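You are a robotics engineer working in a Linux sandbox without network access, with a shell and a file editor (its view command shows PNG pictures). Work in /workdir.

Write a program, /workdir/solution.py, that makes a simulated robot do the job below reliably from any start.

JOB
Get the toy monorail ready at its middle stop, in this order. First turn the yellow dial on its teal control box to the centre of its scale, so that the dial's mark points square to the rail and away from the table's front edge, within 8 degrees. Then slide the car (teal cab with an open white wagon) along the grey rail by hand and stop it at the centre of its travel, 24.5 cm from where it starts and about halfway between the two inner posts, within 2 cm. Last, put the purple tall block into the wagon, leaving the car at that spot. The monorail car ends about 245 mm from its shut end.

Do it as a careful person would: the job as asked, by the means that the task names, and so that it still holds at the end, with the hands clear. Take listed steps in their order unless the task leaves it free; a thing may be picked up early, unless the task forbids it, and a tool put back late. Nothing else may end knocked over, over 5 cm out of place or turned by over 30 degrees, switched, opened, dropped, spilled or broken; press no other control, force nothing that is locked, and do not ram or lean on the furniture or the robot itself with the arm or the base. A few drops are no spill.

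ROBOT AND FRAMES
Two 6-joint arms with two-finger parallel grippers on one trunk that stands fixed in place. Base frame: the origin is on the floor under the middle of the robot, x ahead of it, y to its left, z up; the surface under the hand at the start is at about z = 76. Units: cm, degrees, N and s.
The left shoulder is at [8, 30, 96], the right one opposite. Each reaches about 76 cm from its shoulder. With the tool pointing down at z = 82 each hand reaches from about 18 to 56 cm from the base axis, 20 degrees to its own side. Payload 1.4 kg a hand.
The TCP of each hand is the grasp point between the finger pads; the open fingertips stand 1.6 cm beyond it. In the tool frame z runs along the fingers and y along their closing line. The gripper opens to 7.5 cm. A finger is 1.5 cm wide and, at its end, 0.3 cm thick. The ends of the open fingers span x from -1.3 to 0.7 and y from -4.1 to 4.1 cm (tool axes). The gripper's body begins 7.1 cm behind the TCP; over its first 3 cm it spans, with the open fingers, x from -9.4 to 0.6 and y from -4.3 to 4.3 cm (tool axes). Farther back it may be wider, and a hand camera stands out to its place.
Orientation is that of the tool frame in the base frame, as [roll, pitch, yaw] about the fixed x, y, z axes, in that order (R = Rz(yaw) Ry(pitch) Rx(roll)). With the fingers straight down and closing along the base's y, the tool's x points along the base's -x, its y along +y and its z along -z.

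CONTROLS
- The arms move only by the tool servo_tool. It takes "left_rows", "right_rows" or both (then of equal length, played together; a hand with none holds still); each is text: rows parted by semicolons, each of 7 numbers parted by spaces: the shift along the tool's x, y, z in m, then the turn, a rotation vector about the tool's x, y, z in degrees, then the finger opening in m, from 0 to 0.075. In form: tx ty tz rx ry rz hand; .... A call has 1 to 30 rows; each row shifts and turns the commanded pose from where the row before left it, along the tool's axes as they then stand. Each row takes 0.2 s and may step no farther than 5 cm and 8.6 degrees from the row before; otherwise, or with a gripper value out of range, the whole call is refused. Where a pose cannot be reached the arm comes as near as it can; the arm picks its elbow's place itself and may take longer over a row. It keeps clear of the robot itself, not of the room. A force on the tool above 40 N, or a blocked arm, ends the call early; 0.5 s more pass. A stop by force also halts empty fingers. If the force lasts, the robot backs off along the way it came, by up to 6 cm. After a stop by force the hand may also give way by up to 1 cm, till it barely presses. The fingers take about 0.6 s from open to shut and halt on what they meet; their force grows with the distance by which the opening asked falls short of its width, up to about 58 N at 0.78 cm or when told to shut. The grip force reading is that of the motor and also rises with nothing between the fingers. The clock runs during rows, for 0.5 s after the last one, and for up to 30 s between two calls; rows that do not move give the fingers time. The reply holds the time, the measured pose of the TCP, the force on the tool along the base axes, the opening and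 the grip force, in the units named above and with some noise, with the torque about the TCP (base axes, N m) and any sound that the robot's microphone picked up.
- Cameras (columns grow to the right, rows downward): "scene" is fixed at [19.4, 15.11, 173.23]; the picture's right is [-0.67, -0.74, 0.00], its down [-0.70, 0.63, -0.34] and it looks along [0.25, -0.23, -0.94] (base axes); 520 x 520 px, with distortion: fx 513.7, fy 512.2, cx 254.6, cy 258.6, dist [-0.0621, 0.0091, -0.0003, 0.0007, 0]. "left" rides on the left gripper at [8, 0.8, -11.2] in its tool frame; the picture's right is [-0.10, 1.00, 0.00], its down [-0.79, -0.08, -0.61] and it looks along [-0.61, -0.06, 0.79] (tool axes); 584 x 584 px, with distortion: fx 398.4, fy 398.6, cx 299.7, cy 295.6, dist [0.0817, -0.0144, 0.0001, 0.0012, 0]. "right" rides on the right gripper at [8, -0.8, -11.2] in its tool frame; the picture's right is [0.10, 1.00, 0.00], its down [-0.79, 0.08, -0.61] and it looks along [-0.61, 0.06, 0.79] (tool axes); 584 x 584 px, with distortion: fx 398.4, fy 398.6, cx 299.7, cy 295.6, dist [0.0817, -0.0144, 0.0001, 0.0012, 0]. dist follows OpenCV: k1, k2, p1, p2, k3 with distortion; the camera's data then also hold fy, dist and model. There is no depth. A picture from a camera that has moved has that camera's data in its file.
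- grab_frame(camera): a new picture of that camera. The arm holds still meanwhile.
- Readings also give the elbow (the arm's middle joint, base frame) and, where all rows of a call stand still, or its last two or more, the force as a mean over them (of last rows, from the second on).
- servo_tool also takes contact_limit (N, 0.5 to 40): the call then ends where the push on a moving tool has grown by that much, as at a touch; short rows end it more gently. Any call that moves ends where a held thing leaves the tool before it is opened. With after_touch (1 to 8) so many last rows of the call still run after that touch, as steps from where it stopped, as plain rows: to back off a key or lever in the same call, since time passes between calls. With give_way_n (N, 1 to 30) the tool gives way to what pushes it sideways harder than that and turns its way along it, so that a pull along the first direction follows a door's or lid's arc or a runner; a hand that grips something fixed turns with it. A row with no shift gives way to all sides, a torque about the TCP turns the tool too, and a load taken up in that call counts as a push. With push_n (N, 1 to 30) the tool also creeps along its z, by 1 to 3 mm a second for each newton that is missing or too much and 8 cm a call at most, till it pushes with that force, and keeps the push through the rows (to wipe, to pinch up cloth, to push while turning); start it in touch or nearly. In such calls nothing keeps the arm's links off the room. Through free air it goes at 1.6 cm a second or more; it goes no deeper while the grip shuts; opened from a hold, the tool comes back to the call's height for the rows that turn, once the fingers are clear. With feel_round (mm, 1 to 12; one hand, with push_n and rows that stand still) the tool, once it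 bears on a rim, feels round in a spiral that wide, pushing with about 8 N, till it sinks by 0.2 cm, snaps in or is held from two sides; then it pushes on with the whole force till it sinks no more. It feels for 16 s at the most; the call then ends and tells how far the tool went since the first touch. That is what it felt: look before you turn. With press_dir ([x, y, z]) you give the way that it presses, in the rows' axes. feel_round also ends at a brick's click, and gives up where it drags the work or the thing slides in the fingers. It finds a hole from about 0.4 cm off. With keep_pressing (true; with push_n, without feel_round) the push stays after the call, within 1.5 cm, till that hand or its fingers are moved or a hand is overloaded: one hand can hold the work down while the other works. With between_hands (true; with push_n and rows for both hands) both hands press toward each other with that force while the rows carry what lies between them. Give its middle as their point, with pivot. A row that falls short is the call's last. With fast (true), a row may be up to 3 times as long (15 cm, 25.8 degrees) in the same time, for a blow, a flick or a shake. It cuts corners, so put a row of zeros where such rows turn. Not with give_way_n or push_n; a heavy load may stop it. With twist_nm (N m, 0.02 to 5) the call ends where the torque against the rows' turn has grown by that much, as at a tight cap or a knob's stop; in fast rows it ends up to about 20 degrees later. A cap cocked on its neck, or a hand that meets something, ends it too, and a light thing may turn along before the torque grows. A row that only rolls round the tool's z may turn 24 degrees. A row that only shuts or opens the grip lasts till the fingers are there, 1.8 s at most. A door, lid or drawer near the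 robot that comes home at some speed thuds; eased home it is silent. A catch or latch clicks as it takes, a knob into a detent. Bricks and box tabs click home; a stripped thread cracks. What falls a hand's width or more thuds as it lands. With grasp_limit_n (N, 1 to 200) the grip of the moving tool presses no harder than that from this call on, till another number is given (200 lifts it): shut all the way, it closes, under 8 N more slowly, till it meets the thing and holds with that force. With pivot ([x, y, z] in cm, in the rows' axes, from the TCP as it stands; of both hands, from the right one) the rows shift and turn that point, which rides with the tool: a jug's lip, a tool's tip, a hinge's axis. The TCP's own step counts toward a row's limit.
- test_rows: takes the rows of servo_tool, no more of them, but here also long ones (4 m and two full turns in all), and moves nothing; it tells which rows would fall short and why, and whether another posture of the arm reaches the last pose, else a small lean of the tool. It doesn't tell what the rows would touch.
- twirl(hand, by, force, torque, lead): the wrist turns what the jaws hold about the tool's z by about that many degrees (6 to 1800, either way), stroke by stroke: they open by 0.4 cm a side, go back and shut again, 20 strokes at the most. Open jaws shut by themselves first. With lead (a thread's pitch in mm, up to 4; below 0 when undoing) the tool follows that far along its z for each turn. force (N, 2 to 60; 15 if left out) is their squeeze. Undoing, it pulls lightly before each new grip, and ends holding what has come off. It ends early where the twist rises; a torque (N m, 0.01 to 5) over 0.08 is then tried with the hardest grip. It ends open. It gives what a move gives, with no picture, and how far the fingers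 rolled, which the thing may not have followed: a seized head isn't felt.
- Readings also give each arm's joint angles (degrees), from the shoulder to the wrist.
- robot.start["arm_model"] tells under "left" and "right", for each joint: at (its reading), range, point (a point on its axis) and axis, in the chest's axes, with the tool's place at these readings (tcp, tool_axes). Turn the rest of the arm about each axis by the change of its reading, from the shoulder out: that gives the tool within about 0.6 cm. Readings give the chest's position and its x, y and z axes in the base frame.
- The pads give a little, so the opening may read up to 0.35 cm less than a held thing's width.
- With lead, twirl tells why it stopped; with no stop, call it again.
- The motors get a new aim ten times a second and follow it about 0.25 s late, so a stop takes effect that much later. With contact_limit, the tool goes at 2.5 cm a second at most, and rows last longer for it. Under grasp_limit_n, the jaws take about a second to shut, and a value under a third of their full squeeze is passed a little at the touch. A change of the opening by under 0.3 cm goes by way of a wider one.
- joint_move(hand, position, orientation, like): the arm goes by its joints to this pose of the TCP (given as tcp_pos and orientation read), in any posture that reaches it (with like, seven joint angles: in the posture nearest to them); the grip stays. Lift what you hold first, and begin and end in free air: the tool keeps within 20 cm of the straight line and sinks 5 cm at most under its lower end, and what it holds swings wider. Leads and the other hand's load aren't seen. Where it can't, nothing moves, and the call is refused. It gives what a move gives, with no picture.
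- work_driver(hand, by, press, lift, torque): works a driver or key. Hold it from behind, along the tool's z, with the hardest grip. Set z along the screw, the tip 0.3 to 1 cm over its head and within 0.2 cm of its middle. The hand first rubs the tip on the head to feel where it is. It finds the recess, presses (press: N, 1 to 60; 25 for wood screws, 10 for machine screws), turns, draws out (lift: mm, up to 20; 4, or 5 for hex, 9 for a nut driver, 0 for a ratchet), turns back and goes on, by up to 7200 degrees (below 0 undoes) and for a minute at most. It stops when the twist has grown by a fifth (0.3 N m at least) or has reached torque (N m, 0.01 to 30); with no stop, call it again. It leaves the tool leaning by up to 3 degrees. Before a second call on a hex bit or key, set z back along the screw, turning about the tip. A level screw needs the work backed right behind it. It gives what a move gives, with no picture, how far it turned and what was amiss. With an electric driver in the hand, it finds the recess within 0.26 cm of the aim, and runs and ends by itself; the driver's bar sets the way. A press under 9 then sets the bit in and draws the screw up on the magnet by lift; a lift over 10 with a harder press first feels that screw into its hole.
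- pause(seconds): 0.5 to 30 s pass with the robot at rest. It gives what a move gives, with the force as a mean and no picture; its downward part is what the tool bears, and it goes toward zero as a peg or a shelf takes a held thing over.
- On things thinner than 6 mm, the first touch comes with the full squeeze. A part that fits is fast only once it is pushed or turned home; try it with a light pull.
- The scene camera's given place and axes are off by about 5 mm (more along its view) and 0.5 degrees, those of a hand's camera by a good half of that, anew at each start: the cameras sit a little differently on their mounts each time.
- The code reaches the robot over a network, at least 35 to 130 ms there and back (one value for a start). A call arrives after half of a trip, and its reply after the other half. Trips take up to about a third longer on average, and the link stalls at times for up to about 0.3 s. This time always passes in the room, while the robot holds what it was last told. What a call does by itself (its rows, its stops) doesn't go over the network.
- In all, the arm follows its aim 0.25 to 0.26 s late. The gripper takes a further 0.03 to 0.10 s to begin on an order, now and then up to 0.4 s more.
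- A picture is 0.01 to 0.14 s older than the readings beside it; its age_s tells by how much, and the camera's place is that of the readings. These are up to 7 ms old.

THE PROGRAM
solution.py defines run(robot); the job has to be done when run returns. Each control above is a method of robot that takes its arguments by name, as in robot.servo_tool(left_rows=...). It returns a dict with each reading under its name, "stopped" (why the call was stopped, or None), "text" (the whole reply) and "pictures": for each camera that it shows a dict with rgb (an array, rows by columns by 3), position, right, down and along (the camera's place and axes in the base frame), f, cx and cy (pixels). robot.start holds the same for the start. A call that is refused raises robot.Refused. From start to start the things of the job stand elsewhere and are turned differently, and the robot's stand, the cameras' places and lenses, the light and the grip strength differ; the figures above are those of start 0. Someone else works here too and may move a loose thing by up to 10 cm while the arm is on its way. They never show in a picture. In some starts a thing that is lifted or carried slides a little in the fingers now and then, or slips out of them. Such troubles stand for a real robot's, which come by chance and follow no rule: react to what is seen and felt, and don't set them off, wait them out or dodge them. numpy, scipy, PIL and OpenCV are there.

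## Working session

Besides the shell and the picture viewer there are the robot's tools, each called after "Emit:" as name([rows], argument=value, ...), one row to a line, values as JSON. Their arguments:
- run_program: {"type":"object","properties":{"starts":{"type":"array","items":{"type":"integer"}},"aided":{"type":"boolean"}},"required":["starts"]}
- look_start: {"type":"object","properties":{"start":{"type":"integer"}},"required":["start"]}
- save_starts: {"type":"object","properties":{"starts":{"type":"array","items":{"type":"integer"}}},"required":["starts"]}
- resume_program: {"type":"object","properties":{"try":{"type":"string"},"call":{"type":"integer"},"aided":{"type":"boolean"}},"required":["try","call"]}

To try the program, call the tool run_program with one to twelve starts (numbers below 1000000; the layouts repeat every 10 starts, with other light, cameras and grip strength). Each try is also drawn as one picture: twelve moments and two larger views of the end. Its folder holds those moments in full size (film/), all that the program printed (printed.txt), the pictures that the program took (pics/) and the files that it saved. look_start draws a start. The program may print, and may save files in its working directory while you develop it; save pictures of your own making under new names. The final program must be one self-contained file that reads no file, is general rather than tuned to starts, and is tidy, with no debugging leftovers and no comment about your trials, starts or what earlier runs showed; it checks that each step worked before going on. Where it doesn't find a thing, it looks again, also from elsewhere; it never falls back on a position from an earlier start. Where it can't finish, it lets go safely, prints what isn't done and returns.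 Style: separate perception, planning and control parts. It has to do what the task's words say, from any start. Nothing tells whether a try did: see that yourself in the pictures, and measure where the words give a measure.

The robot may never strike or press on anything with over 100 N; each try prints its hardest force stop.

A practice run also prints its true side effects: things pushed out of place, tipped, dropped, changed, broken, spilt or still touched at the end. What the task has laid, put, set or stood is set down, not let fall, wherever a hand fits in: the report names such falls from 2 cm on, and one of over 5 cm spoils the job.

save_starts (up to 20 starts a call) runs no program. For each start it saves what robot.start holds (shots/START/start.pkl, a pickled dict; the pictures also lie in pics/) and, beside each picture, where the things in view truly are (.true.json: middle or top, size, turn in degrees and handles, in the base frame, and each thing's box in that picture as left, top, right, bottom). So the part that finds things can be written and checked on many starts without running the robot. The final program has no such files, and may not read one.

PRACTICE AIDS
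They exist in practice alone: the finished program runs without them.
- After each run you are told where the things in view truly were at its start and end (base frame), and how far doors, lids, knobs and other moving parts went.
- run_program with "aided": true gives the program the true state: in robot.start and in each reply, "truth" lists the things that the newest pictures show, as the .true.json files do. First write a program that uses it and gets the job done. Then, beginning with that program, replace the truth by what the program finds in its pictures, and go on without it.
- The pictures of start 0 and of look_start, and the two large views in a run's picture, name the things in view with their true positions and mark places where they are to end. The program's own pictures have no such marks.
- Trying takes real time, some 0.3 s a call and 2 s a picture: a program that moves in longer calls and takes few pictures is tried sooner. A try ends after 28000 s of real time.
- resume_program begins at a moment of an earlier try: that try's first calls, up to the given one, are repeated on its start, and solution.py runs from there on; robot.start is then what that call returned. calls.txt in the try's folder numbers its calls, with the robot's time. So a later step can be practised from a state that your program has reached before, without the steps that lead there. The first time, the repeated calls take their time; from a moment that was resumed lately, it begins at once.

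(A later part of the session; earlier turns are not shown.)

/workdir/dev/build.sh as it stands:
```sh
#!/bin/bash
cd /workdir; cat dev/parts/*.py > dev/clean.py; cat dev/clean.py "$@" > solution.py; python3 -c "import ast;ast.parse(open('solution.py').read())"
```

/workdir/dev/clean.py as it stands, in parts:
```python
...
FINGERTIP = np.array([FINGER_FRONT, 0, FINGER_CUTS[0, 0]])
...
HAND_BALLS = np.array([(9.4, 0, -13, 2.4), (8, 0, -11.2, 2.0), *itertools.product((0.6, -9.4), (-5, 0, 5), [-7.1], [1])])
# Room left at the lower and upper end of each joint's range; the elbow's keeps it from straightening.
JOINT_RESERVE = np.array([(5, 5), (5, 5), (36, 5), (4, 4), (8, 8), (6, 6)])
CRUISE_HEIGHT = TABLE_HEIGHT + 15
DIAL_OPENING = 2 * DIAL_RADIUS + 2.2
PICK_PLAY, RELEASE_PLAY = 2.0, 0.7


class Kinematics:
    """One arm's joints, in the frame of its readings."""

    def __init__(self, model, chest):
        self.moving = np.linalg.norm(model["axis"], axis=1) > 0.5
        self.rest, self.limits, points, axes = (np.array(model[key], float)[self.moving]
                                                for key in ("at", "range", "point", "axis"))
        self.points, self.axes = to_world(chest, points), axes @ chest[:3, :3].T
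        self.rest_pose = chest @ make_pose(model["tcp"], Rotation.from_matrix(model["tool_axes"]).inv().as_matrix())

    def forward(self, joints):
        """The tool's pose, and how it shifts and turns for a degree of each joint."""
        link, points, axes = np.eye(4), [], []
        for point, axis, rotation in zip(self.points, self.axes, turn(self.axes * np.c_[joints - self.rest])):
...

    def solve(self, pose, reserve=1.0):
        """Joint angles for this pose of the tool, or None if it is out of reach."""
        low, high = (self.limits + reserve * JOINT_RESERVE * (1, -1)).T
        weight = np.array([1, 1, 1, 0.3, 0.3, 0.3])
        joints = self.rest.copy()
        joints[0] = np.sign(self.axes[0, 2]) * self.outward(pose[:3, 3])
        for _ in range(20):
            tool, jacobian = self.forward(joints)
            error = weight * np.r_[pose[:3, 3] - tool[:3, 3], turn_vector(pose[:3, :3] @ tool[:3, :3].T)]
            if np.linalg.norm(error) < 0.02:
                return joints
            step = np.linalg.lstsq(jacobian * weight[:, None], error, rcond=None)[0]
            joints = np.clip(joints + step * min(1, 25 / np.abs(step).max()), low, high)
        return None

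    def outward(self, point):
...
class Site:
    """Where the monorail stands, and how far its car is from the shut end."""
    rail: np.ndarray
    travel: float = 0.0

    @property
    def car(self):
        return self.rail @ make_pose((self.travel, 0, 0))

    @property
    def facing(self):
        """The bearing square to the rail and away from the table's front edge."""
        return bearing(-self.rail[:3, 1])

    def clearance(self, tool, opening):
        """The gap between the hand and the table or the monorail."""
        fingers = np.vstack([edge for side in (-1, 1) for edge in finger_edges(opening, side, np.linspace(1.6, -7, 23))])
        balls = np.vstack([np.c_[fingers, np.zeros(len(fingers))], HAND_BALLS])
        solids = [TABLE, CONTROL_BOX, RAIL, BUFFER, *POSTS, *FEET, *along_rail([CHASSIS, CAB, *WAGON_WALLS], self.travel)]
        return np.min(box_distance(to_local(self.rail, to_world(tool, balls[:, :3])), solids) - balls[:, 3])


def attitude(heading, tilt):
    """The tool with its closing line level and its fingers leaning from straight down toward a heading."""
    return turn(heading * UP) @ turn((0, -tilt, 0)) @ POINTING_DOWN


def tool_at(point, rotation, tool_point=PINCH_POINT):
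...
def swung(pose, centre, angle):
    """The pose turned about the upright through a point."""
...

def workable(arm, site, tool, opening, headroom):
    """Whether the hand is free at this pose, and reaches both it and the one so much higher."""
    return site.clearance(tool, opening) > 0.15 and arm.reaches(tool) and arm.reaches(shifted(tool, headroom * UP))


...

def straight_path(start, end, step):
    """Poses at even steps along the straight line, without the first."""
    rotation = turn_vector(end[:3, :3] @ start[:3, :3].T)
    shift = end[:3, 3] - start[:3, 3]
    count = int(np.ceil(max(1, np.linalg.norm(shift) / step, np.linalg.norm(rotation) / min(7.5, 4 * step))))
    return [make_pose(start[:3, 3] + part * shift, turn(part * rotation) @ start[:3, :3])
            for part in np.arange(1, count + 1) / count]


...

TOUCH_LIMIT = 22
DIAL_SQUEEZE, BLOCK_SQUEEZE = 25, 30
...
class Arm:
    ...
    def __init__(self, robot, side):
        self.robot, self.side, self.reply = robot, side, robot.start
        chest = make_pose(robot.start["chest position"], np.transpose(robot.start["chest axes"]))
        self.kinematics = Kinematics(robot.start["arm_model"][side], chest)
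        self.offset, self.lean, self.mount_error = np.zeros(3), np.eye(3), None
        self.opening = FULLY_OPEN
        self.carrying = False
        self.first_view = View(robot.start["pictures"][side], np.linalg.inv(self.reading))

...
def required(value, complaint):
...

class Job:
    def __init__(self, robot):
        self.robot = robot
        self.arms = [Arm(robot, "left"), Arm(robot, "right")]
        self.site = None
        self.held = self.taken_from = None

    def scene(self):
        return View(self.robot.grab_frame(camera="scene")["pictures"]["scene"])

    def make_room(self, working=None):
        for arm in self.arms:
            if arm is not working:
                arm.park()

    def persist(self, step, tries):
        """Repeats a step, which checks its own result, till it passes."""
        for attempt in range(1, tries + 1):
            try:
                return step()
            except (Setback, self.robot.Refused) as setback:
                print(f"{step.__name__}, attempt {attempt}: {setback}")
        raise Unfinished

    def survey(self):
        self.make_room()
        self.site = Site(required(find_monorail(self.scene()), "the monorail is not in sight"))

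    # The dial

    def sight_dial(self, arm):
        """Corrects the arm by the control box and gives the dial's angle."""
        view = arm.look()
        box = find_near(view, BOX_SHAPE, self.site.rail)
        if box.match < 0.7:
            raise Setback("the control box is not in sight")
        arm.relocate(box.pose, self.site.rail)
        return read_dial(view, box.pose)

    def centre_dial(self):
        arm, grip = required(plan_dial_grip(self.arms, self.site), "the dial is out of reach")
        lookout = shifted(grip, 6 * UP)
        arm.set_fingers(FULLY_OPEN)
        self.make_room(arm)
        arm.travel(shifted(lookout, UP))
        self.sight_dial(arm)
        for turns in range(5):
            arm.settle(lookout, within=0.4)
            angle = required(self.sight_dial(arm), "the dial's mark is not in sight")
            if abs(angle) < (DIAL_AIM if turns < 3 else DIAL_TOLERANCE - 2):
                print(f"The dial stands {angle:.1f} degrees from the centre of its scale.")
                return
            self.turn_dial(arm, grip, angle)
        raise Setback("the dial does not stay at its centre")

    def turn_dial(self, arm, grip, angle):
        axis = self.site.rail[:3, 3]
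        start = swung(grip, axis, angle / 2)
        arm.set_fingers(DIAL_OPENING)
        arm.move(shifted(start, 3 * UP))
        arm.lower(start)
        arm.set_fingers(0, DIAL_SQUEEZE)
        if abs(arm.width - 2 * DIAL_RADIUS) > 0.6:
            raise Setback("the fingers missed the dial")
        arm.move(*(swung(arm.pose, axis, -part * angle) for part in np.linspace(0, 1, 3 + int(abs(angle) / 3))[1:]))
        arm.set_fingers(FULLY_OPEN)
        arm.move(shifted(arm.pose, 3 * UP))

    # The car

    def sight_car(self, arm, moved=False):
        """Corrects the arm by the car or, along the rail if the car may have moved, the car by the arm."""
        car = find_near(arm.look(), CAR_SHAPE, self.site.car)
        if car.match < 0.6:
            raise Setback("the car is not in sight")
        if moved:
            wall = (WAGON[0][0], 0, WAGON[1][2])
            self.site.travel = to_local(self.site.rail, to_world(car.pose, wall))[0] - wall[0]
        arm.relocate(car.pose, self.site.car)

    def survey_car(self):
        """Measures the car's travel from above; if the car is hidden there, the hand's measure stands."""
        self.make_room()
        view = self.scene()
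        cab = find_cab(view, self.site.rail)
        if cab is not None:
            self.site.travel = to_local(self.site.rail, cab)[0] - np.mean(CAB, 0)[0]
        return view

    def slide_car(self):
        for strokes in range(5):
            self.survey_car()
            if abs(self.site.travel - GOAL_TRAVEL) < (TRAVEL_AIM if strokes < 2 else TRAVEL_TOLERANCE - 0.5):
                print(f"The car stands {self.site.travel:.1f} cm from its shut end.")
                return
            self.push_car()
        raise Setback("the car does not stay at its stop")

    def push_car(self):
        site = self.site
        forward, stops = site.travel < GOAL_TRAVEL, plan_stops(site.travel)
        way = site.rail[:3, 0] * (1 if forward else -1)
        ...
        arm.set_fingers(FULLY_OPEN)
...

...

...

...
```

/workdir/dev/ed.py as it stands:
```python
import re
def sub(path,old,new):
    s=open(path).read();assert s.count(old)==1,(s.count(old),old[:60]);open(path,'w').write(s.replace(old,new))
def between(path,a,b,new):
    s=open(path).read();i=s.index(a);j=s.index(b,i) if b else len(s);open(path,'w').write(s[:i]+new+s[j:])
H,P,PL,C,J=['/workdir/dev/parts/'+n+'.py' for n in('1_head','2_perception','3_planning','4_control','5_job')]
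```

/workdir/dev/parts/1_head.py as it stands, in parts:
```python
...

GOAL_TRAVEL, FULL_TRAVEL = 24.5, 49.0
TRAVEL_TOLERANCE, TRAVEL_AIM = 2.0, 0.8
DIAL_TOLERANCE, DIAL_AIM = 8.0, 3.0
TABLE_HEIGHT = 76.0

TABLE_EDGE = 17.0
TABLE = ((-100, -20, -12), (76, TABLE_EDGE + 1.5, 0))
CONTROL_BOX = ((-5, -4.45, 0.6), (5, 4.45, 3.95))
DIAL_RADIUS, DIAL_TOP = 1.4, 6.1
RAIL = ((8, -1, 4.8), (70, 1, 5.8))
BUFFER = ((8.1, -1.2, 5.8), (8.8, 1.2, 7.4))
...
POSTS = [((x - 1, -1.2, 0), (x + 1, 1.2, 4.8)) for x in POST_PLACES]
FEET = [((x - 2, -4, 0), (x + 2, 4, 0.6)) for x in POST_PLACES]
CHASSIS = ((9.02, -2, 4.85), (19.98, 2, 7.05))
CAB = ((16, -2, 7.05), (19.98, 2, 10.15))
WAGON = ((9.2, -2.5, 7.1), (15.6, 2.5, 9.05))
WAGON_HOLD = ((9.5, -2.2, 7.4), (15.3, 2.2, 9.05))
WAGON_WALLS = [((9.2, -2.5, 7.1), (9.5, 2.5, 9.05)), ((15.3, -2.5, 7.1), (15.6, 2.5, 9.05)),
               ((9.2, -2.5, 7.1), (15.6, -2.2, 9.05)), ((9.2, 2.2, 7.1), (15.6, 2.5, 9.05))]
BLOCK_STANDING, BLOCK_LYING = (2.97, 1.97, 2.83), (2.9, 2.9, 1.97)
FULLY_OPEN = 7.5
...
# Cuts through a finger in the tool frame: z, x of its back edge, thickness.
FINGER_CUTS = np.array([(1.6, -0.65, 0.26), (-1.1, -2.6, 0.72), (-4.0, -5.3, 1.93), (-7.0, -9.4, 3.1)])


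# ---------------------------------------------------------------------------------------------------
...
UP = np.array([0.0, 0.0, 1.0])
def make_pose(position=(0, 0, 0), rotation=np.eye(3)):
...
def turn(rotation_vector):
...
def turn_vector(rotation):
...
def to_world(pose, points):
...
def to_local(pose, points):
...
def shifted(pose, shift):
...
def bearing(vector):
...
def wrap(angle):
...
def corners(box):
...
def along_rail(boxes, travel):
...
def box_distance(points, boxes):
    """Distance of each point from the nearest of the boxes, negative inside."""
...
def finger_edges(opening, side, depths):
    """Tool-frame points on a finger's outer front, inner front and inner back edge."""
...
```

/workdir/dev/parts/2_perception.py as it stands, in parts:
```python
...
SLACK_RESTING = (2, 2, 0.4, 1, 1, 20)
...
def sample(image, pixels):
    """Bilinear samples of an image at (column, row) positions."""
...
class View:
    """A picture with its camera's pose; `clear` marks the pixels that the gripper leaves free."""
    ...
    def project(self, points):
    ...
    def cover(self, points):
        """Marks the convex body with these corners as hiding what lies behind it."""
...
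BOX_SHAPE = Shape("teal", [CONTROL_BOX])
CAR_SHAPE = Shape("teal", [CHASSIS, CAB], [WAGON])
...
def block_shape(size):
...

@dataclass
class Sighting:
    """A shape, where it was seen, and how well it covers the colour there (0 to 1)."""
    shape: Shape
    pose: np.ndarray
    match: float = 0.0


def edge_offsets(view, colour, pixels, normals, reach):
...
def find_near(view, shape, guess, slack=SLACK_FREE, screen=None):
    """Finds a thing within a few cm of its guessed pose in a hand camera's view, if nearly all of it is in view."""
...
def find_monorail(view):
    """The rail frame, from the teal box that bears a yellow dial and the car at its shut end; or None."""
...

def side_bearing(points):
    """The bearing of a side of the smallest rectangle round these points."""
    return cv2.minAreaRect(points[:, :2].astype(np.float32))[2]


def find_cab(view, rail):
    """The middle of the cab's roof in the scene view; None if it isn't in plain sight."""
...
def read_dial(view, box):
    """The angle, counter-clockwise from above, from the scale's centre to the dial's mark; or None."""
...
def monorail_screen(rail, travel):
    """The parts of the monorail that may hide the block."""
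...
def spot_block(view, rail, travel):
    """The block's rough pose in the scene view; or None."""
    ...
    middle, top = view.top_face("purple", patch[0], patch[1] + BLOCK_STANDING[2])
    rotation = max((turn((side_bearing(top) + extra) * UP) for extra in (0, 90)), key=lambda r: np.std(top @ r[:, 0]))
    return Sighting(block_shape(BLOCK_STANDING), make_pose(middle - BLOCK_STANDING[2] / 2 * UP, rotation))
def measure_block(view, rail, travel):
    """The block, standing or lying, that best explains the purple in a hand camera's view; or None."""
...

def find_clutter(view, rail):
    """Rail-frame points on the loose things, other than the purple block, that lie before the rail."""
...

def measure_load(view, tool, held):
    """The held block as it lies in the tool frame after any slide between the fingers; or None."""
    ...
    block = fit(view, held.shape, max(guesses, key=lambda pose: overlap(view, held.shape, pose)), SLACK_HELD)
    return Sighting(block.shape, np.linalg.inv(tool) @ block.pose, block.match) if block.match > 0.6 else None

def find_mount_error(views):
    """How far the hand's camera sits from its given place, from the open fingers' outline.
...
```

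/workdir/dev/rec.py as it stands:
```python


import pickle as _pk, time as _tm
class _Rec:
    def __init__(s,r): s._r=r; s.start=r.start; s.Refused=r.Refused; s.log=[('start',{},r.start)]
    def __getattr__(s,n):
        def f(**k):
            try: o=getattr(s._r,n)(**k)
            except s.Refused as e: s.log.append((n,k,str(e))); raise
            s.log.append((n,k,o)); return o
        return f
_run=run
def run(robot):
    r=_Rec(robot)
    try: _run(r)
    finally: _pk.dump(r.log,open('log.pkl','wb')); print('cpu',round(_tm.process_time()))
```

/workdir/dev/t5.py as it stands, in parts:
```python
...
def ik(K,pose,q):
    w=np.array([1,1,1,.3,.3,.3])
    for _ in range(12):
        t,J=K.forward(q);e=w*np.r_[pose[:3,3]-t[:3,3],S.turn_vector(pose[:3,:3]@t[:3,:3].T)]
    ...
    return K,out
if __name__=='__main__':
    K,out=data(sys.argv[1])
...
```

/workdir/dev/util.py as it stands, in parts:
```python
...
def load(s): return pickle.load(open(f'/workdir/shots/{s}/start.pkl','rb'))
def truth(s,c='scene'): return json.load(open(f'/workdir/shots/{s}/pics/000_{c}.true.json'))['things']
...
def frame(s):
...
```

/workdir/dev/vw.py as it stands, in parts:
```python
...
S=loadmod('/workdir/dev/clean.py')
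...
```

```bash
cd /workdir && python3 - <<'EOF'
import sys;sys.path.insert(0,'dev')
from ed import *
# ---- perception
between(P,'def find_clutter','def measure_load','''def find_clutter(view, rail, with_block):
    """Rail-frame points on the loose things that lie before the rail, with or without the purple block."""
    spots = np.stack(np.meshgrid(np.arange(-20, 72, 0.25), np.arange(6.5, TABLE_EDGE - 1, 0.25), [0.7]), -1)[:, :, 0]
    pixels = view.project(to_world(rail, spots))
    colours = np.log(sample(view.rgb, pixels) + 20)
    loose = np.abs(colours - ndimage.median_filter(colours, (1, 61, 1))).max(2) > 0.27
    if not with_block:
        loose &= ~ndimage.binary_dilation(sample(view.masks["purple"], pixels) > 0, np.ones((3, 3)), iterations=4)
    return spots[ndimage.binary_opening(loose & (sample(view.clear, pixels) > 0.99), np.ones((2, 2)))][::5]


''')
sub(P,'''def side_bearing(points):
    """The bearing of a side of the smallest rectangle round these points."""
    return cv2.minAreaRect(points[:, :2].astype(np.float32))[2]


''','')
sub(P,'''    rotation = max((turn((side_bearing(top) + extra) * UP)''','''    side = cv2.minAreaRect(top[:, :2].astype(np.float32))[2]
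    rotation = max((turn((side + extra) * UP)''')
sub(P,'''block.match) if block.match > 0.6 else None''','''block.match) if block.match > 0.72 else None''')
sub(P,'''def find_clutter''','''def follow_block(view, block, rail, travel):
    """The block measured anew from close by; None if it is no longer about where and as it was."""
    seen = find_near(view, block.shape, block.pose, SLACK_RESTING, monorail_screen(rail, travel))
    change = np.linalg.inv(block.pose) @ seen.pose
    unmoved = np.linalg.norm(change[:3, 3]) < 2.5 and abs(bearing(change[:3, 0])) < 18
    return seen if unmoved and seen.match > 0.72 else None


def find_clutter''')

# ---- planning
between(PL,'# Room left at','class Kinematics','''# Room left at the lower and upper end of each joint's range; the elbow's keeps it from straightening.
JOINT_RESERVE = np.array([(5, 5), (5, 5), (46, 5), (4, 4), (8, 8), (6, 6)])
LEAST_RESERVE = 0.6
CRUISE_HEIGHT = TABLE_HEIGHT + 15
DIAL_OPENING = 2 * DIAL_RADIUS + 2.2
PICK_PLAY, RELEASE_PLAY = 2.2, 0.7


@dataclass(frozen=True)
class Caution:
    """The share of the joints' reserve that a plan keeps, and how tall it takes loose things to be."""
    reserve: float
    clutter_height: float


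# Plans are tried with each of these in turn.
CAUTIONS = (Caution(1.0, 3.0), Caution(0.86, 1.6), Caution(0.72, 0.0))


''')
sub(PL,"def solve(self, pose, reserve=1.0):","def solve(self, pose, reserve):")
sub(PL,"for _ in range(20):","for _ in range(12):")
between(PL,'@dataclass\nclass Site','    @property\n    def car','''@dataclass
class Site:
    """Where the monorail stands, how far its car is from the shut end, and where loose things lie."""
    rail: np.ndarray
    travel: float
    clutter: np.ndarray

''')
between(PL,'    def clearance','def attitude','''    @property
    def wagon_floor(self):
        return to_world(self.car, (np.mean(WAGON_HOLD, 0)[0], 0, WAGON_HOLD[0][2]))

    def clearance(self, tool, opening, caution):
        """The gap between the hand and the table, the monorail or the loose things."""
        fingers = np.vstack([edge for side in (-1, 1) for edge in finger_edges(opening, side, np.linspace(1.6, -7, 23))])
        balls = np.vstack([np.c_[fingers, np.zeros(len(fingers))], HAND_BALLS])
        solids = [TABLE, CONTROL_BOX, RAIL, BUFFER, *POSTS, *FEET, *along_rail([CHASSIS, CAB, *WAGON_WALLS], self.travel)]
        solids += [((x - 0.4, y - 0.4, 0), (x + 0.4, y + 0.4, caution.clutter_height)) for x, y, _ in self.clutter]
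        return np.min(box_distance(to_local(self.rail, to_world(tool, balls[:, :3])), solids) - balls[:, 3])

    def holds(self, block):
        """Whether the block stands or lies in the wagon."""
        along, aside, height = (block.pose[:3, 3] - self.wagon_floor) @ self.rail[:3, :3]
        return abs(along) < 2.3 and abs(aside) < 1.7 and abs(height - block.shape.size[2] / 2) < 1.1


''')
between(PL,'def workable','def straight_path','''def workable(arm, site, tool, opening, headroom, caution):
    """Whether the hand reaches this pose, and is free at it, coming down from so much higher."""
    poses = [shifted(tool, height * UP) for height in np.linspace(0, headroom, 3)]
    return (all(arm.reaches(pose, caution.reserve) for pose in poses[::-2])
            and all(site.clearance(pose, opening, caution) > 0.15 for pose in poses))


def plan_park(arm, spread=60):
    """A pose drawn in to the shoulder and turned outward, away from the scene camera's view and the other arm."""
    shoulder = arm.kinematics.points[0]
    heading = spread * np.sign(shoulder[1])
    return make_pose(shoulder + turn(heading * UP) @ (20, 0, 4), attitude(heading, 0))


def nearest_first(arms, point):
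    return sorted(arms, key=lambda arm: np.linalg.norm(arm.kinematics.points[0] - point))


def plan_dial_grip(arms, site):
    """The arm and the pose in the middle of its turn of the dial; or None."""
    knob = to_world(site.rail, (DIAL_TOP - 0.3) * UP)
    stances = sorted(itertools.product(range(-90, 91, 15), range(5, 61, 5)), key=lambda s: abs(s[0]) / 3 + abs(s[1] - 15))
    for caution, (skew, tilt), arm in itertools.product(CAUTIONS, stances, nearest_first(arms, knob)):
        grip = tool_at(knob, attitude(site.facing + skew, tilt))
        if all(workable(arm, site, swung(grip, knob, angle), DIAL_OPENING, 7, caution) for angle in (-32, 0, 32)):
            return arm, grip
    return None


def plan_push(arm, site, travel, way, gap):
    """The pose of the shut fingers at a gap from the wagon's rear wall, with the car at this travel; or None.

    To push forward (way 1) they stand behind the wall, above the buffer while it is near; to push back, inside.
    """
    if way > 0:
        along, height = WAGON[0][0] - gap, np.interp(travel, (2, 4), (8.2, 7.7))
    else:
        along, height = WAGON_HOLD[0][0] + gap, 8.3
    moved_on = replace(site, travel=travel + 0.8 * way)
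    stances = sorted(itertools.product(range(-60, 61, 10), range(10, 77, 3)), key=lambda s: abs(s[0]) / 3 + abs(s[1] - 25))
    for caution, (skew, tilt) in itertools.product(CAUTIONS, stances):
        tip = to_world(site.rail, (travel + along, -way * np.sin(np.radians(tilt)), height))
        tool = tool_at(tip, attitude(site.facing + skew, tilt), FINGERTIP)
        if workable(arm, moved_on, tool, 0, 4, caution):
            return tool
    return None


def plan_stops(travel):
    """The places on the way to the goal at which the car is measured anew."""
    way = GOAL_TRAVEL - travel
    lengths = [abs(way)] if abs(way) < 8 else [2, *np.linspace(4, abs(way) - 2, 2 + int(abs(way) // 10)), abs(way)]
    return travel + np.sign(way) * np.array(lengths)


def seat_rotations(site):
    return np.array([attitude(site.facing + skew, tilt) for skew in range(-60, 61, 5) for tilt in range(10, 81, 5)])


def seat_costs(site, rotations, held):
    """For each rotation of the tool: the lower, the more upright the held block and the more room in the wagon."""
    tools = site.rail[:3, :3].T @ rotations
    blocks = np.abs(tools @ held.pose[:3, :3])
    room = np.min(np.ptp(WAGON_HOLD, axis=0)[:2] - blocks[:, :2] @ (held.shape.size * (1, 1, 0.6)), axis=1) / 2
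    lean, skew, tilt = np.degrees(np.arccos(np.clip([blocks[:, 2].max(1), np.abs(tools[:, 0, 1]), -tools[:, 2, 2]], 0, 1)))
    return 0.02 * lean + 0.002 * skew + 0.003 * np.abs(tilt - 30) - np.minimum(room, 0.9)


def seat_pose(site, rotation, held):
    """The tool pose of this rotation that stands the held block on the middle of the wagon's floor."""
    ends = to_world(make_pose(rotation=rotation) @ held.pose, corners(held.shape.boxes[0]))
    ends = ends[np.argsort(ends[:, 2])]
    foot = 0.75 * ends[:4].mean(0) + 0.25 * ends[4:].mean(0)
    return make_pose(site.wagon_floor - (*foot[:2], ends[0, 2]), rotation)


def plan_seat(arm, site, held):
    """The tool's rotation for setting the held block down in the wagon; or None."""
    rotations = seat_rotations(site)
    costs = seat_costs(site, rotations, held)
    for caution, k in sorted(itertools.product(CAUTIONS, range(len(costs))), key=lambda c: costs[c[1]] - c[0].reserve):
        seat = shifted(seat_pose(site, rotations[k], held), 0.8 * UP)
        if workable(arm, site, seat, held.shape.size[1] + RELEASE_PLAY, 2.5, caution):
            return rotations[k]
    return None


def plan_approach(site, seat):
    """A pose before the wagon's near wall, and one from which the hand's camera has the whole car in view."""
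    tilt = np.degrees(np.arccos(-seat[2, 2]))
    return [shifted(seat, 4 * UP + back * site.rail[:3, 1]) for back in (7, np.interp(tilt, (30, 65), (0, 7)))]


def plan_lift(site, tool, goal, opening):
    """The lowest pose above the tool from which the straight way to the goal is free."""
    for height in range(3, 14):
        raised = shifted(tool, height * UP)
        path = [raised, *straight_path(raised, goal, 2)[:-1]]
        if raised[2, 3] > goal[2, 3] or min(site.clearance(pose, opening, CAUTIONS[0]) for pose in path) > 2.5:
            break
    return raised


def grip_on(block, quarter, tilt):
    """A pose that pinches the block's upper part, and the block as it then lies in the tool frame."""
    size = block.shape.size[[1, 0, 2]] if quarter % 2 else block.shape.size
    faced = block.pose @ make_pose(rotation=turn(90 * quarter * UP))
    pinch = to_world(faced, (max(size[2] - 0.9, 1.5) - size[2] / 2) * UP)
    tool = tool_at(pinch, attitude(bearing(faced[:3, 0]), tilt))
    return tool, Sighting(block_shape(size), np.linalg.inv(tool) @ faced)


def plan_pick(arm, site, block):
    """The quarter and tilt of the grip (see `grip_on`) that suits the later setting down best; or None."""
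    rotations = seat_rotations(site)

    @lru_cache(maxsize=None)
    def seats(k, caution):
        return arm.reaches(tool_at(site.wagon_floor + 5 * UP, rotations[k]), caution.reserve)

    for caution in CAUTIONS:
        rated = []
        for choice in itertools.product(range(4), range(0, 71, 5)):
            tool, held = grip_on(block, *choice)
            if workable(arm, site, tool, held.shape.size[1] + PICK_PLAY, 5, caution):
                costs = seat_costs(site, rotations, held)
                twist = abs(wrap(bearing(-tool[:3, 0]) - arm.kinematics.outward(tool[:3, 3])))
                cost = next((costs[k] for k in costs.argsort() if seats(k, caution)), np.inf)
                rated.append((cost + 0.003 * twist, choice))
        if rated and min(rated)[0] < (0.3 if caution is CAUTIONS[0] else 2):
            return min(rated)[1]
    return None


def plan_lookout(arm, point):
    """A pose from which the hand's camera looks down on this point as steeply as it can; or None."""
    for tilt, distance in itertools.product(range(0, 61, 10), (12, 15, 19)):
        tool = tool_at(point, attitude(arm.kinematics.outward(point), tilt), (-distance / 5, 0, distance))
        if tool[2, 3] > CRUISE_HEIGHT - 2 and arm.reaches(tool, CAUTIONS[1].reserve):
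            return tool
    return None


''')

# ---- control
between(C,'TOUCH_LIMIT =',None,'''TOUCH_LIMIT = 30
DIAL_SQUEEZE, BLOCK_SQUEEZE = 25, 35


class Setback(Exception):
    """An attempt went wrong in a way that another attempt may mend."""


class Arm:
    """Moves one hand. Its poses are true ones: the readings, corrected by what its camera last saw."""

    def __init__(self, robot, side):
        self.robot, self.side, self.reply = robot, side, robot.start
        chest = make_pose(robot.start["chest position"], np.transpose(robot.start["chest axes"]))
        self.kinematics = Kinematics(robot.start["arm_model"][side], chest)
        self.offset, self.lean, self.mount_error = np.zeros(3), np.eye(3), None
        self.opening = FULLY_OPEN
        self.carrying = False
        self.first_view = View(robot.start["pictures"][side], np.linalg.inv(self.reading))

    @property
    def reading(self):
        rotation = Rotation.from_euler("xyz", self.reply[f"{self.side}_orientation"], degrees=True)
        return make_pose(self.reply[f"{self.side}_tcp_pos"], rotation.as_matrix())

    @property
    def pose(self):
        return make_pose(self.reading[:3, 3] + self.offset, self.lean @ self.reading[:3, :3])

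    @property
    def width(self):
        return self.reply[f"{self.side}_width"]

    def as_read(self, pose):
        return make_pose(pose[:3, 3] - self.offset, self.lean.T @ pose[:3, :3])

    def reaches(self, pose, reserve):
        return self.kinematics.solve(self.as_read(pose), reserve) is not None

    def miss(self, pose):
        """How far the hand is from a pose; height counts half."""
        return np.linalg.norm((self.pose - pose)[:3, 3] * (1, 1, 0.5))

    def look(self):
        """A view from the hand's camera; the first one, taken with open fingers, also finds how the camera sits."""
        self.come_to_rest()
        picture = self.robot.grab_frame(camera=self.side)["pictures"][self.side]
        to_tool = np.linalg.inv(self.reading)
        if self.mount_error is None:
            self.mount_error = find_mount_error([View(picture, to_tool), self.first_view])
        view = View(picture, self.pose @ make_pose(self.mount_error) @ to_tool)
        if not self.carrying:
            for side in (-1, 1):
                view.cover(to_world(self.pose, np.vstack(finger_edges(self.width, side, FINGER_CUTS[:, 0]))))
        view.cover(to_world(self.pose, corners(GRIPPER_BODY)))
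        return view

    def relocate(self, seen, true):
        """Corrects the hand's pose so that a thing seen at one pose comes to lie at its true one."""
        pose = true @ np.linalg.inv(seen) @ self.pose
        offset, lean = pose[:3, 3] - self.reading[:3, 3], pose[:3, :3] @ self.reading[:3, :3].T
        if np.linalg.norm(offset) > 6 or np.linalg.norm(turn_vector(lean)) > 14:
            raise Setback("the hand's camera disagrees with the arm's readings")
        self.offset, self.lean = offset, lean

    def _take_in(self, reply):
        """Keeps a reply's readings, and reports a stop or a lost block."""
        self.reply, least_width = reply, min(BLOCK_STANDING) - 0.6
        if self.carrying and (reply["stopped"] or self.width < least_width):
            self.reply = self.robot.pause(seconds=1)
            self.carrying = self.width > least_width
            if not self.carrying:
                raise Setback("the block slipped out of the fingers")
        if reply["stopped"]:
            raise Setback(reply["stopped"])

    def _play(self, path, **options):
        """Sends poses, given as read, as rows of steps."""
        rows = []
        for start, end in zip([self.reading, *path], path):
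            step = np.linalg.inv(start) @ end
            rows.append(" ".join(f"{v:.5f}" for v in (*step[:3, 3] / 100, *turn_vector(step[:3, :3]), self.opening / 100)))
        for first in range(0, len(rows), 30):
            self._take_in(self.robot.servo_tool(**{f"{self.side}_rows": "; ".join(rows[first:first + 30])}, **options))

    def come_to_rest(self):
        for _ in range(6):
            before = self.pose
            self._take_in(self.robot.pause(seconds=0.5))
            if self.miss(before) < 0.15:
                break

    def move(self, *poses, gently=False):
        """Goes through the poses on straight lines; gently, it goes slowly and stops if it meets something."""
        if not self.reaches(poses[-1], LEAST_RESERVE):
            raise Setback("the pose is out of reach")
        path = [self.reading]
        for pose in poses:
            path += straight_path(path[-1], self.as_read(pose), 1.0 if gently else 1.5)
        self._play(path[1:], **({"contact_limit": TOUCH_LIMIT} if gently else {}))

    def settle(self, pose, within, tries=2, gently=False):
        """Goes to the pose and takes up what the soft joints leave undone."""
        for _ in range(tries):
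            if self.miss(pose) > within:
                self.move(pose, gently=gently)
                if self.miss(pose) > max(within, 0.4):
                    self.come_to_rest()

    def lower(self, pose):
        """Comes down on a pose in stages, so that the joints' lag is put right before the last stretch."""
        for height in (1.7, 0.7):
            if self.pose[2, 3] - pose[2, 3] > height + 0.4:
                self.settle(shifted(pose, height * UP), 0.25, gently=True)
        self.settle(pose, 0.15, gently=True)

    def _overhead(self, pose):
        """The highest pose within easy reach straight above this one, up to the cruising height."""
        raised = (shifted(pose, lift * UP) for lift in np.arange(CRUISE_HEIGHT - pose[2, 3], 0, -1))
        return next((high for high in raised if self.reaches(high, CAUTIONS[-1].reserve)), pose)

    def travel(self, pose):
        """Goes up, across by the joints, and down to a pose in free air."""
        goal = self.kinematics.solve(self.as_read(self._overhead(pose)), LEAST_RESERVE)
        if goal is None:
            raise Setback("the pose is out of reach")
        self.settle(self._overhead(self.pose), 0.8)
        joints = np.array(self.reply[f"{self.side}_joint angles"])[self.kinematics.moving]
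        path = [self.reading]
        for part in np.linspace(0, 1, 2 + int(np.abs(goal - joints).max() / 5))[1:]:
            path += straight_path(path[-1], self.kinematics.forward(joints + part * (goal - joints))[0], 4.5)
        self._play(path[1:])
        self.settle(pose, 0.8)

    def park(self):
        if self.miss(plan_park(self)) > 3:
            self.travel(plan_park(self))

    def set_fingers(self, opening, squeeze=None):
        if opening != self.opening:
            self.opening = opening
            self._play([self.reading] * 3, **({"grasp_limit_n": squeeze} if squeeze else {}))

    def pinch(self, width, squeeze):
        """Shuts the fingers on a thing of this width; if they meet none, they open again."""
        opening = self.opening
        self.set_fingers(0, squeeze)
        if abs(self.width - width) > 0.5:
            self.set_fingers(opening)
            raise Setback("the fingers missed their hold")

    def release(self):
        """Opens the fingers a little and draws them up and off what they held."""
        self.carrying = False
        self.set_fingers(min(self.width + RELEASE_PLAY, FULLY_OPEN))
        self.settle(shifted(self.pose, 3.3 * UP), 0.4, gently=True)


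''')
sub(H,'''(-7.0, -9.4, 3.1)])
''','''(-7.0, -9.4, 3.1)])
GRIPPER_BODY = ((-9.4, -4.3, -10), (0.6, 4.3, -7.1))
''')

# ---- job
between(J,'class Job',None,'''class Job:
    """Each step checks its own result and raises a Setback if that is wanting; it may then be run again."""

    def __init__(self, robot):
        self.robot = robot
        self.arms = [Arm(robot, "left"), Arm(robot, "right")]
        self.site = None
        self.held = self.taken_from = None

    def persist(self, step, tries):
        for attempt in range(1, tries + 1):
            try:
                step()
                return True
            except (Setback, self.robot.Refused) as setback:
                print(f"{step.__name__}, attempt {attempt}: {setback}")
        return False

    def make_room(self, working=None):
        for arm in self.arms:
            if arm is not working:
                arm.park()

    # The monorail

    def scene(self):
        self.make_room()
        return View(self.robot.grab_frame(camera="scene")["pictures"]["scene"])

    def overviews(self):
        """The scene camera's view, then views over the table from the hands."""
        yield self.scene()
        for arm, spread in itertools.product(self.arms, (20, -10, -40)):
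            self.make_room(arm)
            arm.travel(plan_park(arm, spread))
            yield arm.look()

    def survey(self):
        for view in self.overviews():
            rail = find_monorail(view)
            if rail is not None:
                self.site = Site(rail, 0.0, find_clutter(view, rail, with_block=True))
                return
        raise Setback("the monorail is not in sight")

    def survey_car(self):
        """Measures the car's place from above; if the car is hidden there, the hand's measure stands."""
        view, site = self.scene(), self.site
        cab = find_cab(view, site.rail)
        if cab is not None:
            site.rail = make_pose(site.rail[:3, 3], turn(bearing(cab - site.rail[:3, 3]) * UP))
            site.travel = to_local(site.rail, cab)[0] - np.mean(CAB, 0)[0]
        return view

    # The dial

    def sight_dial(self, arm):
        """Corrects the arm by the control box and gives the dial's angle, if its mark is seen."""
        view = arm.look()
        box = find_near(view, BOX_SHAPE, self.site.rail)
        if box.match < 0.7:
            return None
        arm.relocate(box.pose, self.site.rail)
        return read_dial(view, box.pose)

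    def inspect_dial(self, arm, grip):
        """The dial's angle, seen from above the grip or, failing that, from elsewhere."""
        for height, angle in ((6, 0), (4.5, 20), (4.5, -20)):
            arm.settle(shifted(swung(grip, self.site.rail[:3, 3], angle), height * UP), 0.4)
            reading = self.sight_dial(arm)
            if reading is not None:
                return reading
        raise Setback("the dial's mark is not in sight")

    def turn_dial(self, arm, grip, angle):
        axis = self.site.rail[:3, 3]
        start = swung(grip, axis, angle / 2)
        arm.set_fingers(DIAL_OPENING)
        arm.move(shifted(start, 3 * UP))
        arm.lower(start)
        arm.pinch(2 * DIAL_RADIUS, DIAL_SQUEEZE)
        arm.move(*(swung(arm.pose, axis, -part * angle) for part in np.linspace(0, 1, 3 + int(abs(angle) / 3))[1:]))
        arm.set_fingers(FULLY_OPEN)
        arm.move(shifted(arm.pose, 3.5 * UP))

    def centre_dial(self):
        arm, grip = required(plan_dial_grip(self.arms, self.site), "the dial is out of reach")
        arm.set_fingers(FULLY_OPEN)
        self.make_room(arm)
        arm.travel(shifted(grip, 7 * UP))
        self.sight_dial(arm)
        angle = self.inspect_dial(arm, grip)
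        for _ in range(3):
            if abs(angle) > DIAL_AIM:
                self.turn_dial(arm, grip, angle)
                angle = self.inspect_dial(arm, grip)
        if abs(angle) > DIAL_LIMIT:
            raise Setback("the dial does not stay at its centre")
        print(f"The dial stands {abs(angle):.1f} degrees from the centre of its scale.")

    # The car

    def sight_car(self, arm, view, moved=False):
        """Corrects the arm by the car or, along the rail if the car may have moved, the car by the arm."""
        car = find_near(view, CAR_SHAPE, self.site.car)
        if car.match < 0.6:
            return False
        if moved:
            wall = (WAGON[0][0], 0, WAGON[1][2])
            self.site.travel = to_local(self.site.rail, to_world(car.pose, wall))[0] - wall[0]
        arm.relocate(car.pose, self.site.car)
        return True

    def find_car(self, arm):
        """Corrects the arm by the car, drawing back for another look if need be."""
        if not self.sight_car(arm, arm.look()):
            arm.move(shifted(arm.pose, 3 * self.site.rail[:3, 1]))
            if not self.sight_car(arm, arm.look()):
                raise Setback("the car is not in sight")

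    def choose_pusher(self, way):
        """An arm that reaches the car, if possible the one nearest to the goal, and its pose before the push."""
        for arm in nearest_first(self.arms, replace(self.site, travel=GOAL_TRAVEL).wagon_floor):
            start = plan_push(arm, self.site, self.site.travel, way, gap=1.2)
            if start is not None:
                return arm, start
        raise Setback("the car is out of reach")

    def push_car(self):
        site, way = self.site, np.sign(GOAL_TRAVEL - self.site.travel)
        arm, start = self.choose_pusher(way)
        arm.set_fingers(FULLY_OPEN)
        arm.travel(shifted(plan_approach(site, start)[1], 1.5 * UP))
        self.find_car(arm)
        arm.set_fingers(0.1)
        arm.settle(shifted(start, 2.5 * UP), 0.3)
        self.sight_car(arm, arm.look())
        arm.lower(start)
        gap = 0.5
        for stop in plan_stops(site.travel):
            pose = plan_push(arm, site, stop, way, gap)
            if pose is None:
                break
            arm.move(pose, gently=True)
            site.travel = expected = stop + (arm.pose - pose)[:3, 3] @ site.rail[:3, 0]
            if not self.sight_car(arm, arm.look(), moved=True) or abs(site.travel - expected) > 1.2:
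                break
            gap = np.clip(gap + way * (site.travel - expected), 0, 1.5)
        arm.move(shifted(arm.pose, 1.5 * UP - way * site.rail[:3, 0]))

    def slide_car(self):
        self.survey_car()
        for allowed in (TRAVEL_AIM, TRAVEL_AIM, TRAVEL_LIMIT):
            if abs(self.site.travel - GOAL_TRAVEL) > allowed:
                self.push_car()
                self.survey_car()
        if abs(self.site.travel - GOAL_TRAVEL) > TRAVEL_LIMIT:
            raise Setback("the car is not at its stop")
        print(f"The car stands {self.site.travel:.1f} cm from its shut end.")

    def keep_car_at_stop(self):
        if abs(self.site.travel - GOAL_TRAVEL) > TRAVEL_LIMIT:
            self.slide_car()

    # The block

    def survey_block(self):
        """Where the scene camera sees the block, or None; it also notes the loose things round it."""
        view, site = self.survey_car(), self.site
        site.clutter = find_clutter(view, site.rail, with_block=False)
        return spot_block(view, site.rail, site.travel)

    def seek_block(self, arm):
        """Looks where the scene camera sees the block, then over the table along the rail."""
        spotted, site = self.survey_block(), self.site
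        places = [spotted.pose[:3, 3]] if spotted else []
        places += list(to_world(site.car, [(x, y, 1.5) for x in (13, 28, -2, -17) for y in (1, 10)]))
        arm.set_fingers(FULLY_OPEN)
        for place in places:
            lookout = plan_lookout(arm, place)
            if lookout is not None:
                arm.travel(lookout)
                if abs(to_local(site.rail, place)[1]) < 4:
                    self.sight_car(arm, arm.look())
                block = measure_block(arm.look(), site.rail, site.travel)
                if block:
                    return self.grounded(arm, block)
        raise Setback("the purple block is not in sight")

    @staticmethod
    def grounded(arm, block):
        """Corrects the heights of hand and block, if the block rests on the table."""
        error = block.pose[2, 3] - block.shape.size[2] / 2 - TABLE_HEIGHT
        true = shifted(block.pose, -error * UP) if abs(error) < 2.5 else block.pose
        arm.relocate(block.pose, true)
        return replace(block, pose=true)

    def sight_block(self, arm, block):
        seen = follow_block(arm.look(), block, self.site.rail, self.site.travel)
        return self.grounded(arm, required(seen, "the block is not where it was"))

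    def pick_block(self, arm, block):
        choice = required(plan_pick(arm, self.site, block), "the block is out of reach")
        grip, held = grip_on(block, *choice)
        arm.set_fingers(held.shape.size[1] + PICK_PLAY)
        arm.travel(shifted(grip, 4.5 * UP))
        block = self.sight_block(arm, block)
        arm.settle(shifted(grip_on(block, *choice)[0], 2.2 * UP), 0.3, gently=True)
        grip, held = grip_on(self.sight_block(arm, block), *choice)
        arm.lower(grip)
        arm.pinch(held.shape.size[1], BLOCK_SQUEEZE)
        self.held, self.taken_from, arm.carrying = held, arm.reading, True

    def sight_load(self, arm):
        """How the block now lies in the fingers, and whether the car was seen and the arm corrected by it."""
        view = arm.look()
        held = measure_load(view, arm.pose, self.held)
        self.held = held or self.held
        return self.sight_car(arm, view)

    def seat(self, arm):
        rotation = required(plan_seat(arm, self.site, self.held), "the wagon is out of reach")
        return seat_pose(self.site, rotation, self.held)

    def place_block(self, arm):
        site = self.site
        before, lookout = plan_approach(site, self.seat(arm))
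        arm.move(plan_lift(site, arm.pose, before, arm.width), before, lookout)
        if not self.sight_load(arm):
            self.find_car(arm)
        rotation = self.seat(arm)[:3, :3]
        for height in (3.3, 2.1):
            arm.settle(shifted(seat_pose(site, rotation, self.held), height * UP), 0.3, gently=True)
            self.sight_load(arm)
        seat = seat_pose(site, rotation, self.held)
        arm.settle(shifted(seat, 2 * UP), 0.25, gently=True)
        for _ in range(2):
            arm.lower(seat)
            self.sight_car(arm, arm.look())
            if arm.pose[2, 3] - seat[2, 3] < 0.4:
                break
        if not site.holds(replace(self.held, pose=arm.pose @ self.held.pose)):
            raise Setback("the block does not go down into the wagon")
        arm.release()

    def load_block(self):
        arm = nearest_first(self.arms, self.site.wagon_floor)[0]
        if not arm.carrying:
            block = self.seek_block(arm)
            if not self.site.holds(block):
                self.pick_block(arm, block)
        if arm.carrying:
            self.place_block(arm)
            if not self.site.holds(required(self.survey_block(), "the block is not in sight from above")):
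                raise Setback("the block is not in the wagon")
        else:
            self.survey_car()
        print(f"The block is in the wagon, and the car {self.site.travel:.1f} cm from its shut end.")

    # The end

    def clear_hands(self):
        """Sets a held block back where it was taken, lets go and parks the hands."""
        for arm in self.arms:
            if arm.carrying:
                arm.relocate(arm.pose, arm.reading)
                arm.travel(shifted(self.taken_from, 4 * UP))
                arm.lower(shifted(self.taken_from, 0.3 * UP))
            if arm.opening == 0:
                arm.release()
        self.make_room()


def run(robot):
    job = Job(robot)
    steps = [(job.survey, 2, "finding the monorail"),
             (job.centre_dial, 3, "centring the dial"),
             (job.slide_car, 3, "sliding the car to its stop"),
             (job.load_block, 10, "putting the block into the wagon"),
             (job.keep_car_at_stop, 2, "leaving the car at its stop")]
    try:
        while steps and job.persist(*steps[0][:2]):
            steps.pop(0)
    finally:
        undone = [name for _, _, name in steps]
        if not job.persist(job.clear_hands, 3):
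            undone.append("clearing the hands")
        print("Not done: " + ", ".join(undone) if undone else "The job is done.")
''')
sub(H,'''GOAL_TRAVEL, FULL_TRAVEL = 24.5, 49.0
TRAVEL_TOLERANCE, TRAVEL_AIM = 2.0, 0.8
DIAL_TOLERANCE, DIAL_AIM = 8.0, 3.0
''','''GOAL_TRAVEL, FULL_TRAVEL = 24.5, 49.0
# The errors aimed for, and the largest accepted: the job's own, less what the measure may be off.
TRAVEL_AIM, TRAVEL_LIMIT = 1.0, 1.4
DIAL_AIM, DIAL_LIMIT = 3.0, 6.0
''')
EOF
dev/build.sh dev/rec.py; cat > dev/t4.py <<'EOF'
import sys,time;sys.path.insert(0,'dev')
from vw import *
from util import load,truth,frame
def desc(site,R): return f"({S.wrap(S.bearing(-R[:3,0])-site.facing):.0f},{np.degrees(np.arccos(-R[2,2])):.0f})"
def case(s,shift=(0,0,0),blockat=None,size=None):
    d=load(s);T=S.shifted(S.make_pose(*frame(s)),shift)
    class R: start=d
    job=S.Job(R);v=S.View(d['pictures']['scene']);r=S.find_monorail(v)
    cl=lambda w: S.find_clutter(v,r,w) if r is not None and s%10 not in(5,6) else np.zeros((0,3))
    site=job.site=S.Site(T,0.,cl(True)[:0]);t=time.time()
    a,g=S.plan_dial_grip(job.arms,site);o=[a.side,desc(site,g)]
    a,p=job.choose_pusher(1);o+=[a.side]+[(lambda p:p is not None and desc(site,p))(S.plan_push(a,site,x,1,.5)) for x in (0,12,24.5)]
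    a=S.nearest_first(job.arms,S.replace(site,travel=24.5).wagon_floor)[0]
    p=S.plan_push(a,site,26,-1,1.2);o+=['back',p is not None and desc(site,p),f'{time.time()-t:.1f}s'];t=time.time()
    site.travel=24.5;tb=[x for x in truth(s) if 'block' in x['name']][0]
    b=S.Sighting(S.block_shape(size or S.BLOCK_STANDING),S.make_pose(np.add(tb['centre'],shift),S.turn(tb['yaw']*S.UP)))
    c=S.plan_pick(a,site,b);o+=[f'{time.time()-t:.1f}s'];t=time.time()
    if c:
        g,h=S.grip_on(b,*c);q=S.plan_seat(a,site,h);o+=['pick',a.side,desc(site,g),round(h.shape.size[1]),'seat',q is not None and desc(site,q)]
        if q is not None:
            bf=S.plan_approach(site,S.seat_pose(site,q,h))[0];o+=[round(S.seat_costs(site,q[None],h)[0],2),'lift',round((S.plan_lift(site,g,bf,2)-g)[2,3]),f'{time.time()-t:.1f}s']
    print(s,*o)
if __name__=='__main__':
    for s in range(10): case(s)
    case(1,(7.1,0,0));case(2,(0,-7.1,0));case(5,(0,-40,0));case(5,(5,-20,0));case(5,(-5,-30,0))
EOF
python3 dev/t4.py
```

```text
0 right (0,15) left (0,37) (0,40) (0,49) back (0,49) 0.7s 0.6s pick left (73,50) 3 seat (5,50) -0.83 lift 3 0.0s
1 right (0,15) right (0,25) (20,25) (40,52) back (60,55) 1.1s 0.2s pick right (38,55) 2 seat (60,55) -0.41 lift 3 0.0s
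2 right (0,15) left (0,49) (0,52) (0,67) back False 3.3s 0.5s pick left (44,70) 3 seat (5,70) -0.77 lift 3 0.0s
3 right (0,15) left (0,37) (0,40) (0,49) back (0,49) 0.7s 0.6s pick left (-42,50) 3 seat (5,50) -0.83 lift 3 0.0s
4 right (0,15) left (0,49) (0,49) (0,61) back (20,52) 2.7s 0.7s pick left (-33,65) 3 seat (0,65) -0.8 lift 3 0.0s
5 left (0,15) left (0,25) (0,25) (0,25) back (0,25) 0.0s 0.2s pick left (-16,30) 3 seat (0,30) -0.9 lift 3 0.0s
6 left (0,15) left (0,25) (0,25) (0,25) back (0,25) 0.0s 0.2s pick left (44,30) 2 seat (0,30) -0.71 lift 3 0.0s
7 right (0,15) left (0,37) (0,43) (0,55) back (10,52) 0.9s 0.6s pick left (79,50) 3 seat (10,55) -0.71 lift 3 0.0s
8 right (0,15) left (0,37) (0,40) (0,49) back (0,49) 0.7s 0.5s pick left (47,50) 3 seat (5,50) -0.83 lift 3 0.0s
9 right (0,15) left (0,37) (0,40) (0,49) back (0,49) 0.7s 0.6s pick left (11,50) 3 seat (5,50) -0.83 lift 3 0.0s
1 right (0,15) right (0,25) (30,40) (50,64) back False 2.7s 0.4s
2 right (0,15) right (0,25) (30,40) (40,70) back False 2.7s 0.5s
5 right (0,15) left (-20,58) (0,40) (0,25) back (0,25) 1.0s 0.2s pick left (-16,30) 3 seat (0,30) -0.9 lift 3 0.0s
5 right (0,20) left (0,34) (0,25) (0,25) back (0,25) 0.1s 0.2s pick left (-16,30) 3 seat (0,30) -0.9 lift 3 0.0s
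5 right (0,15) left (-10,31) (0,25) (0,25) back (0,25) 0.1s 0.2s pick left (-16,30) 3 seat (0,30) -0.9 lift 3 0.0s
```

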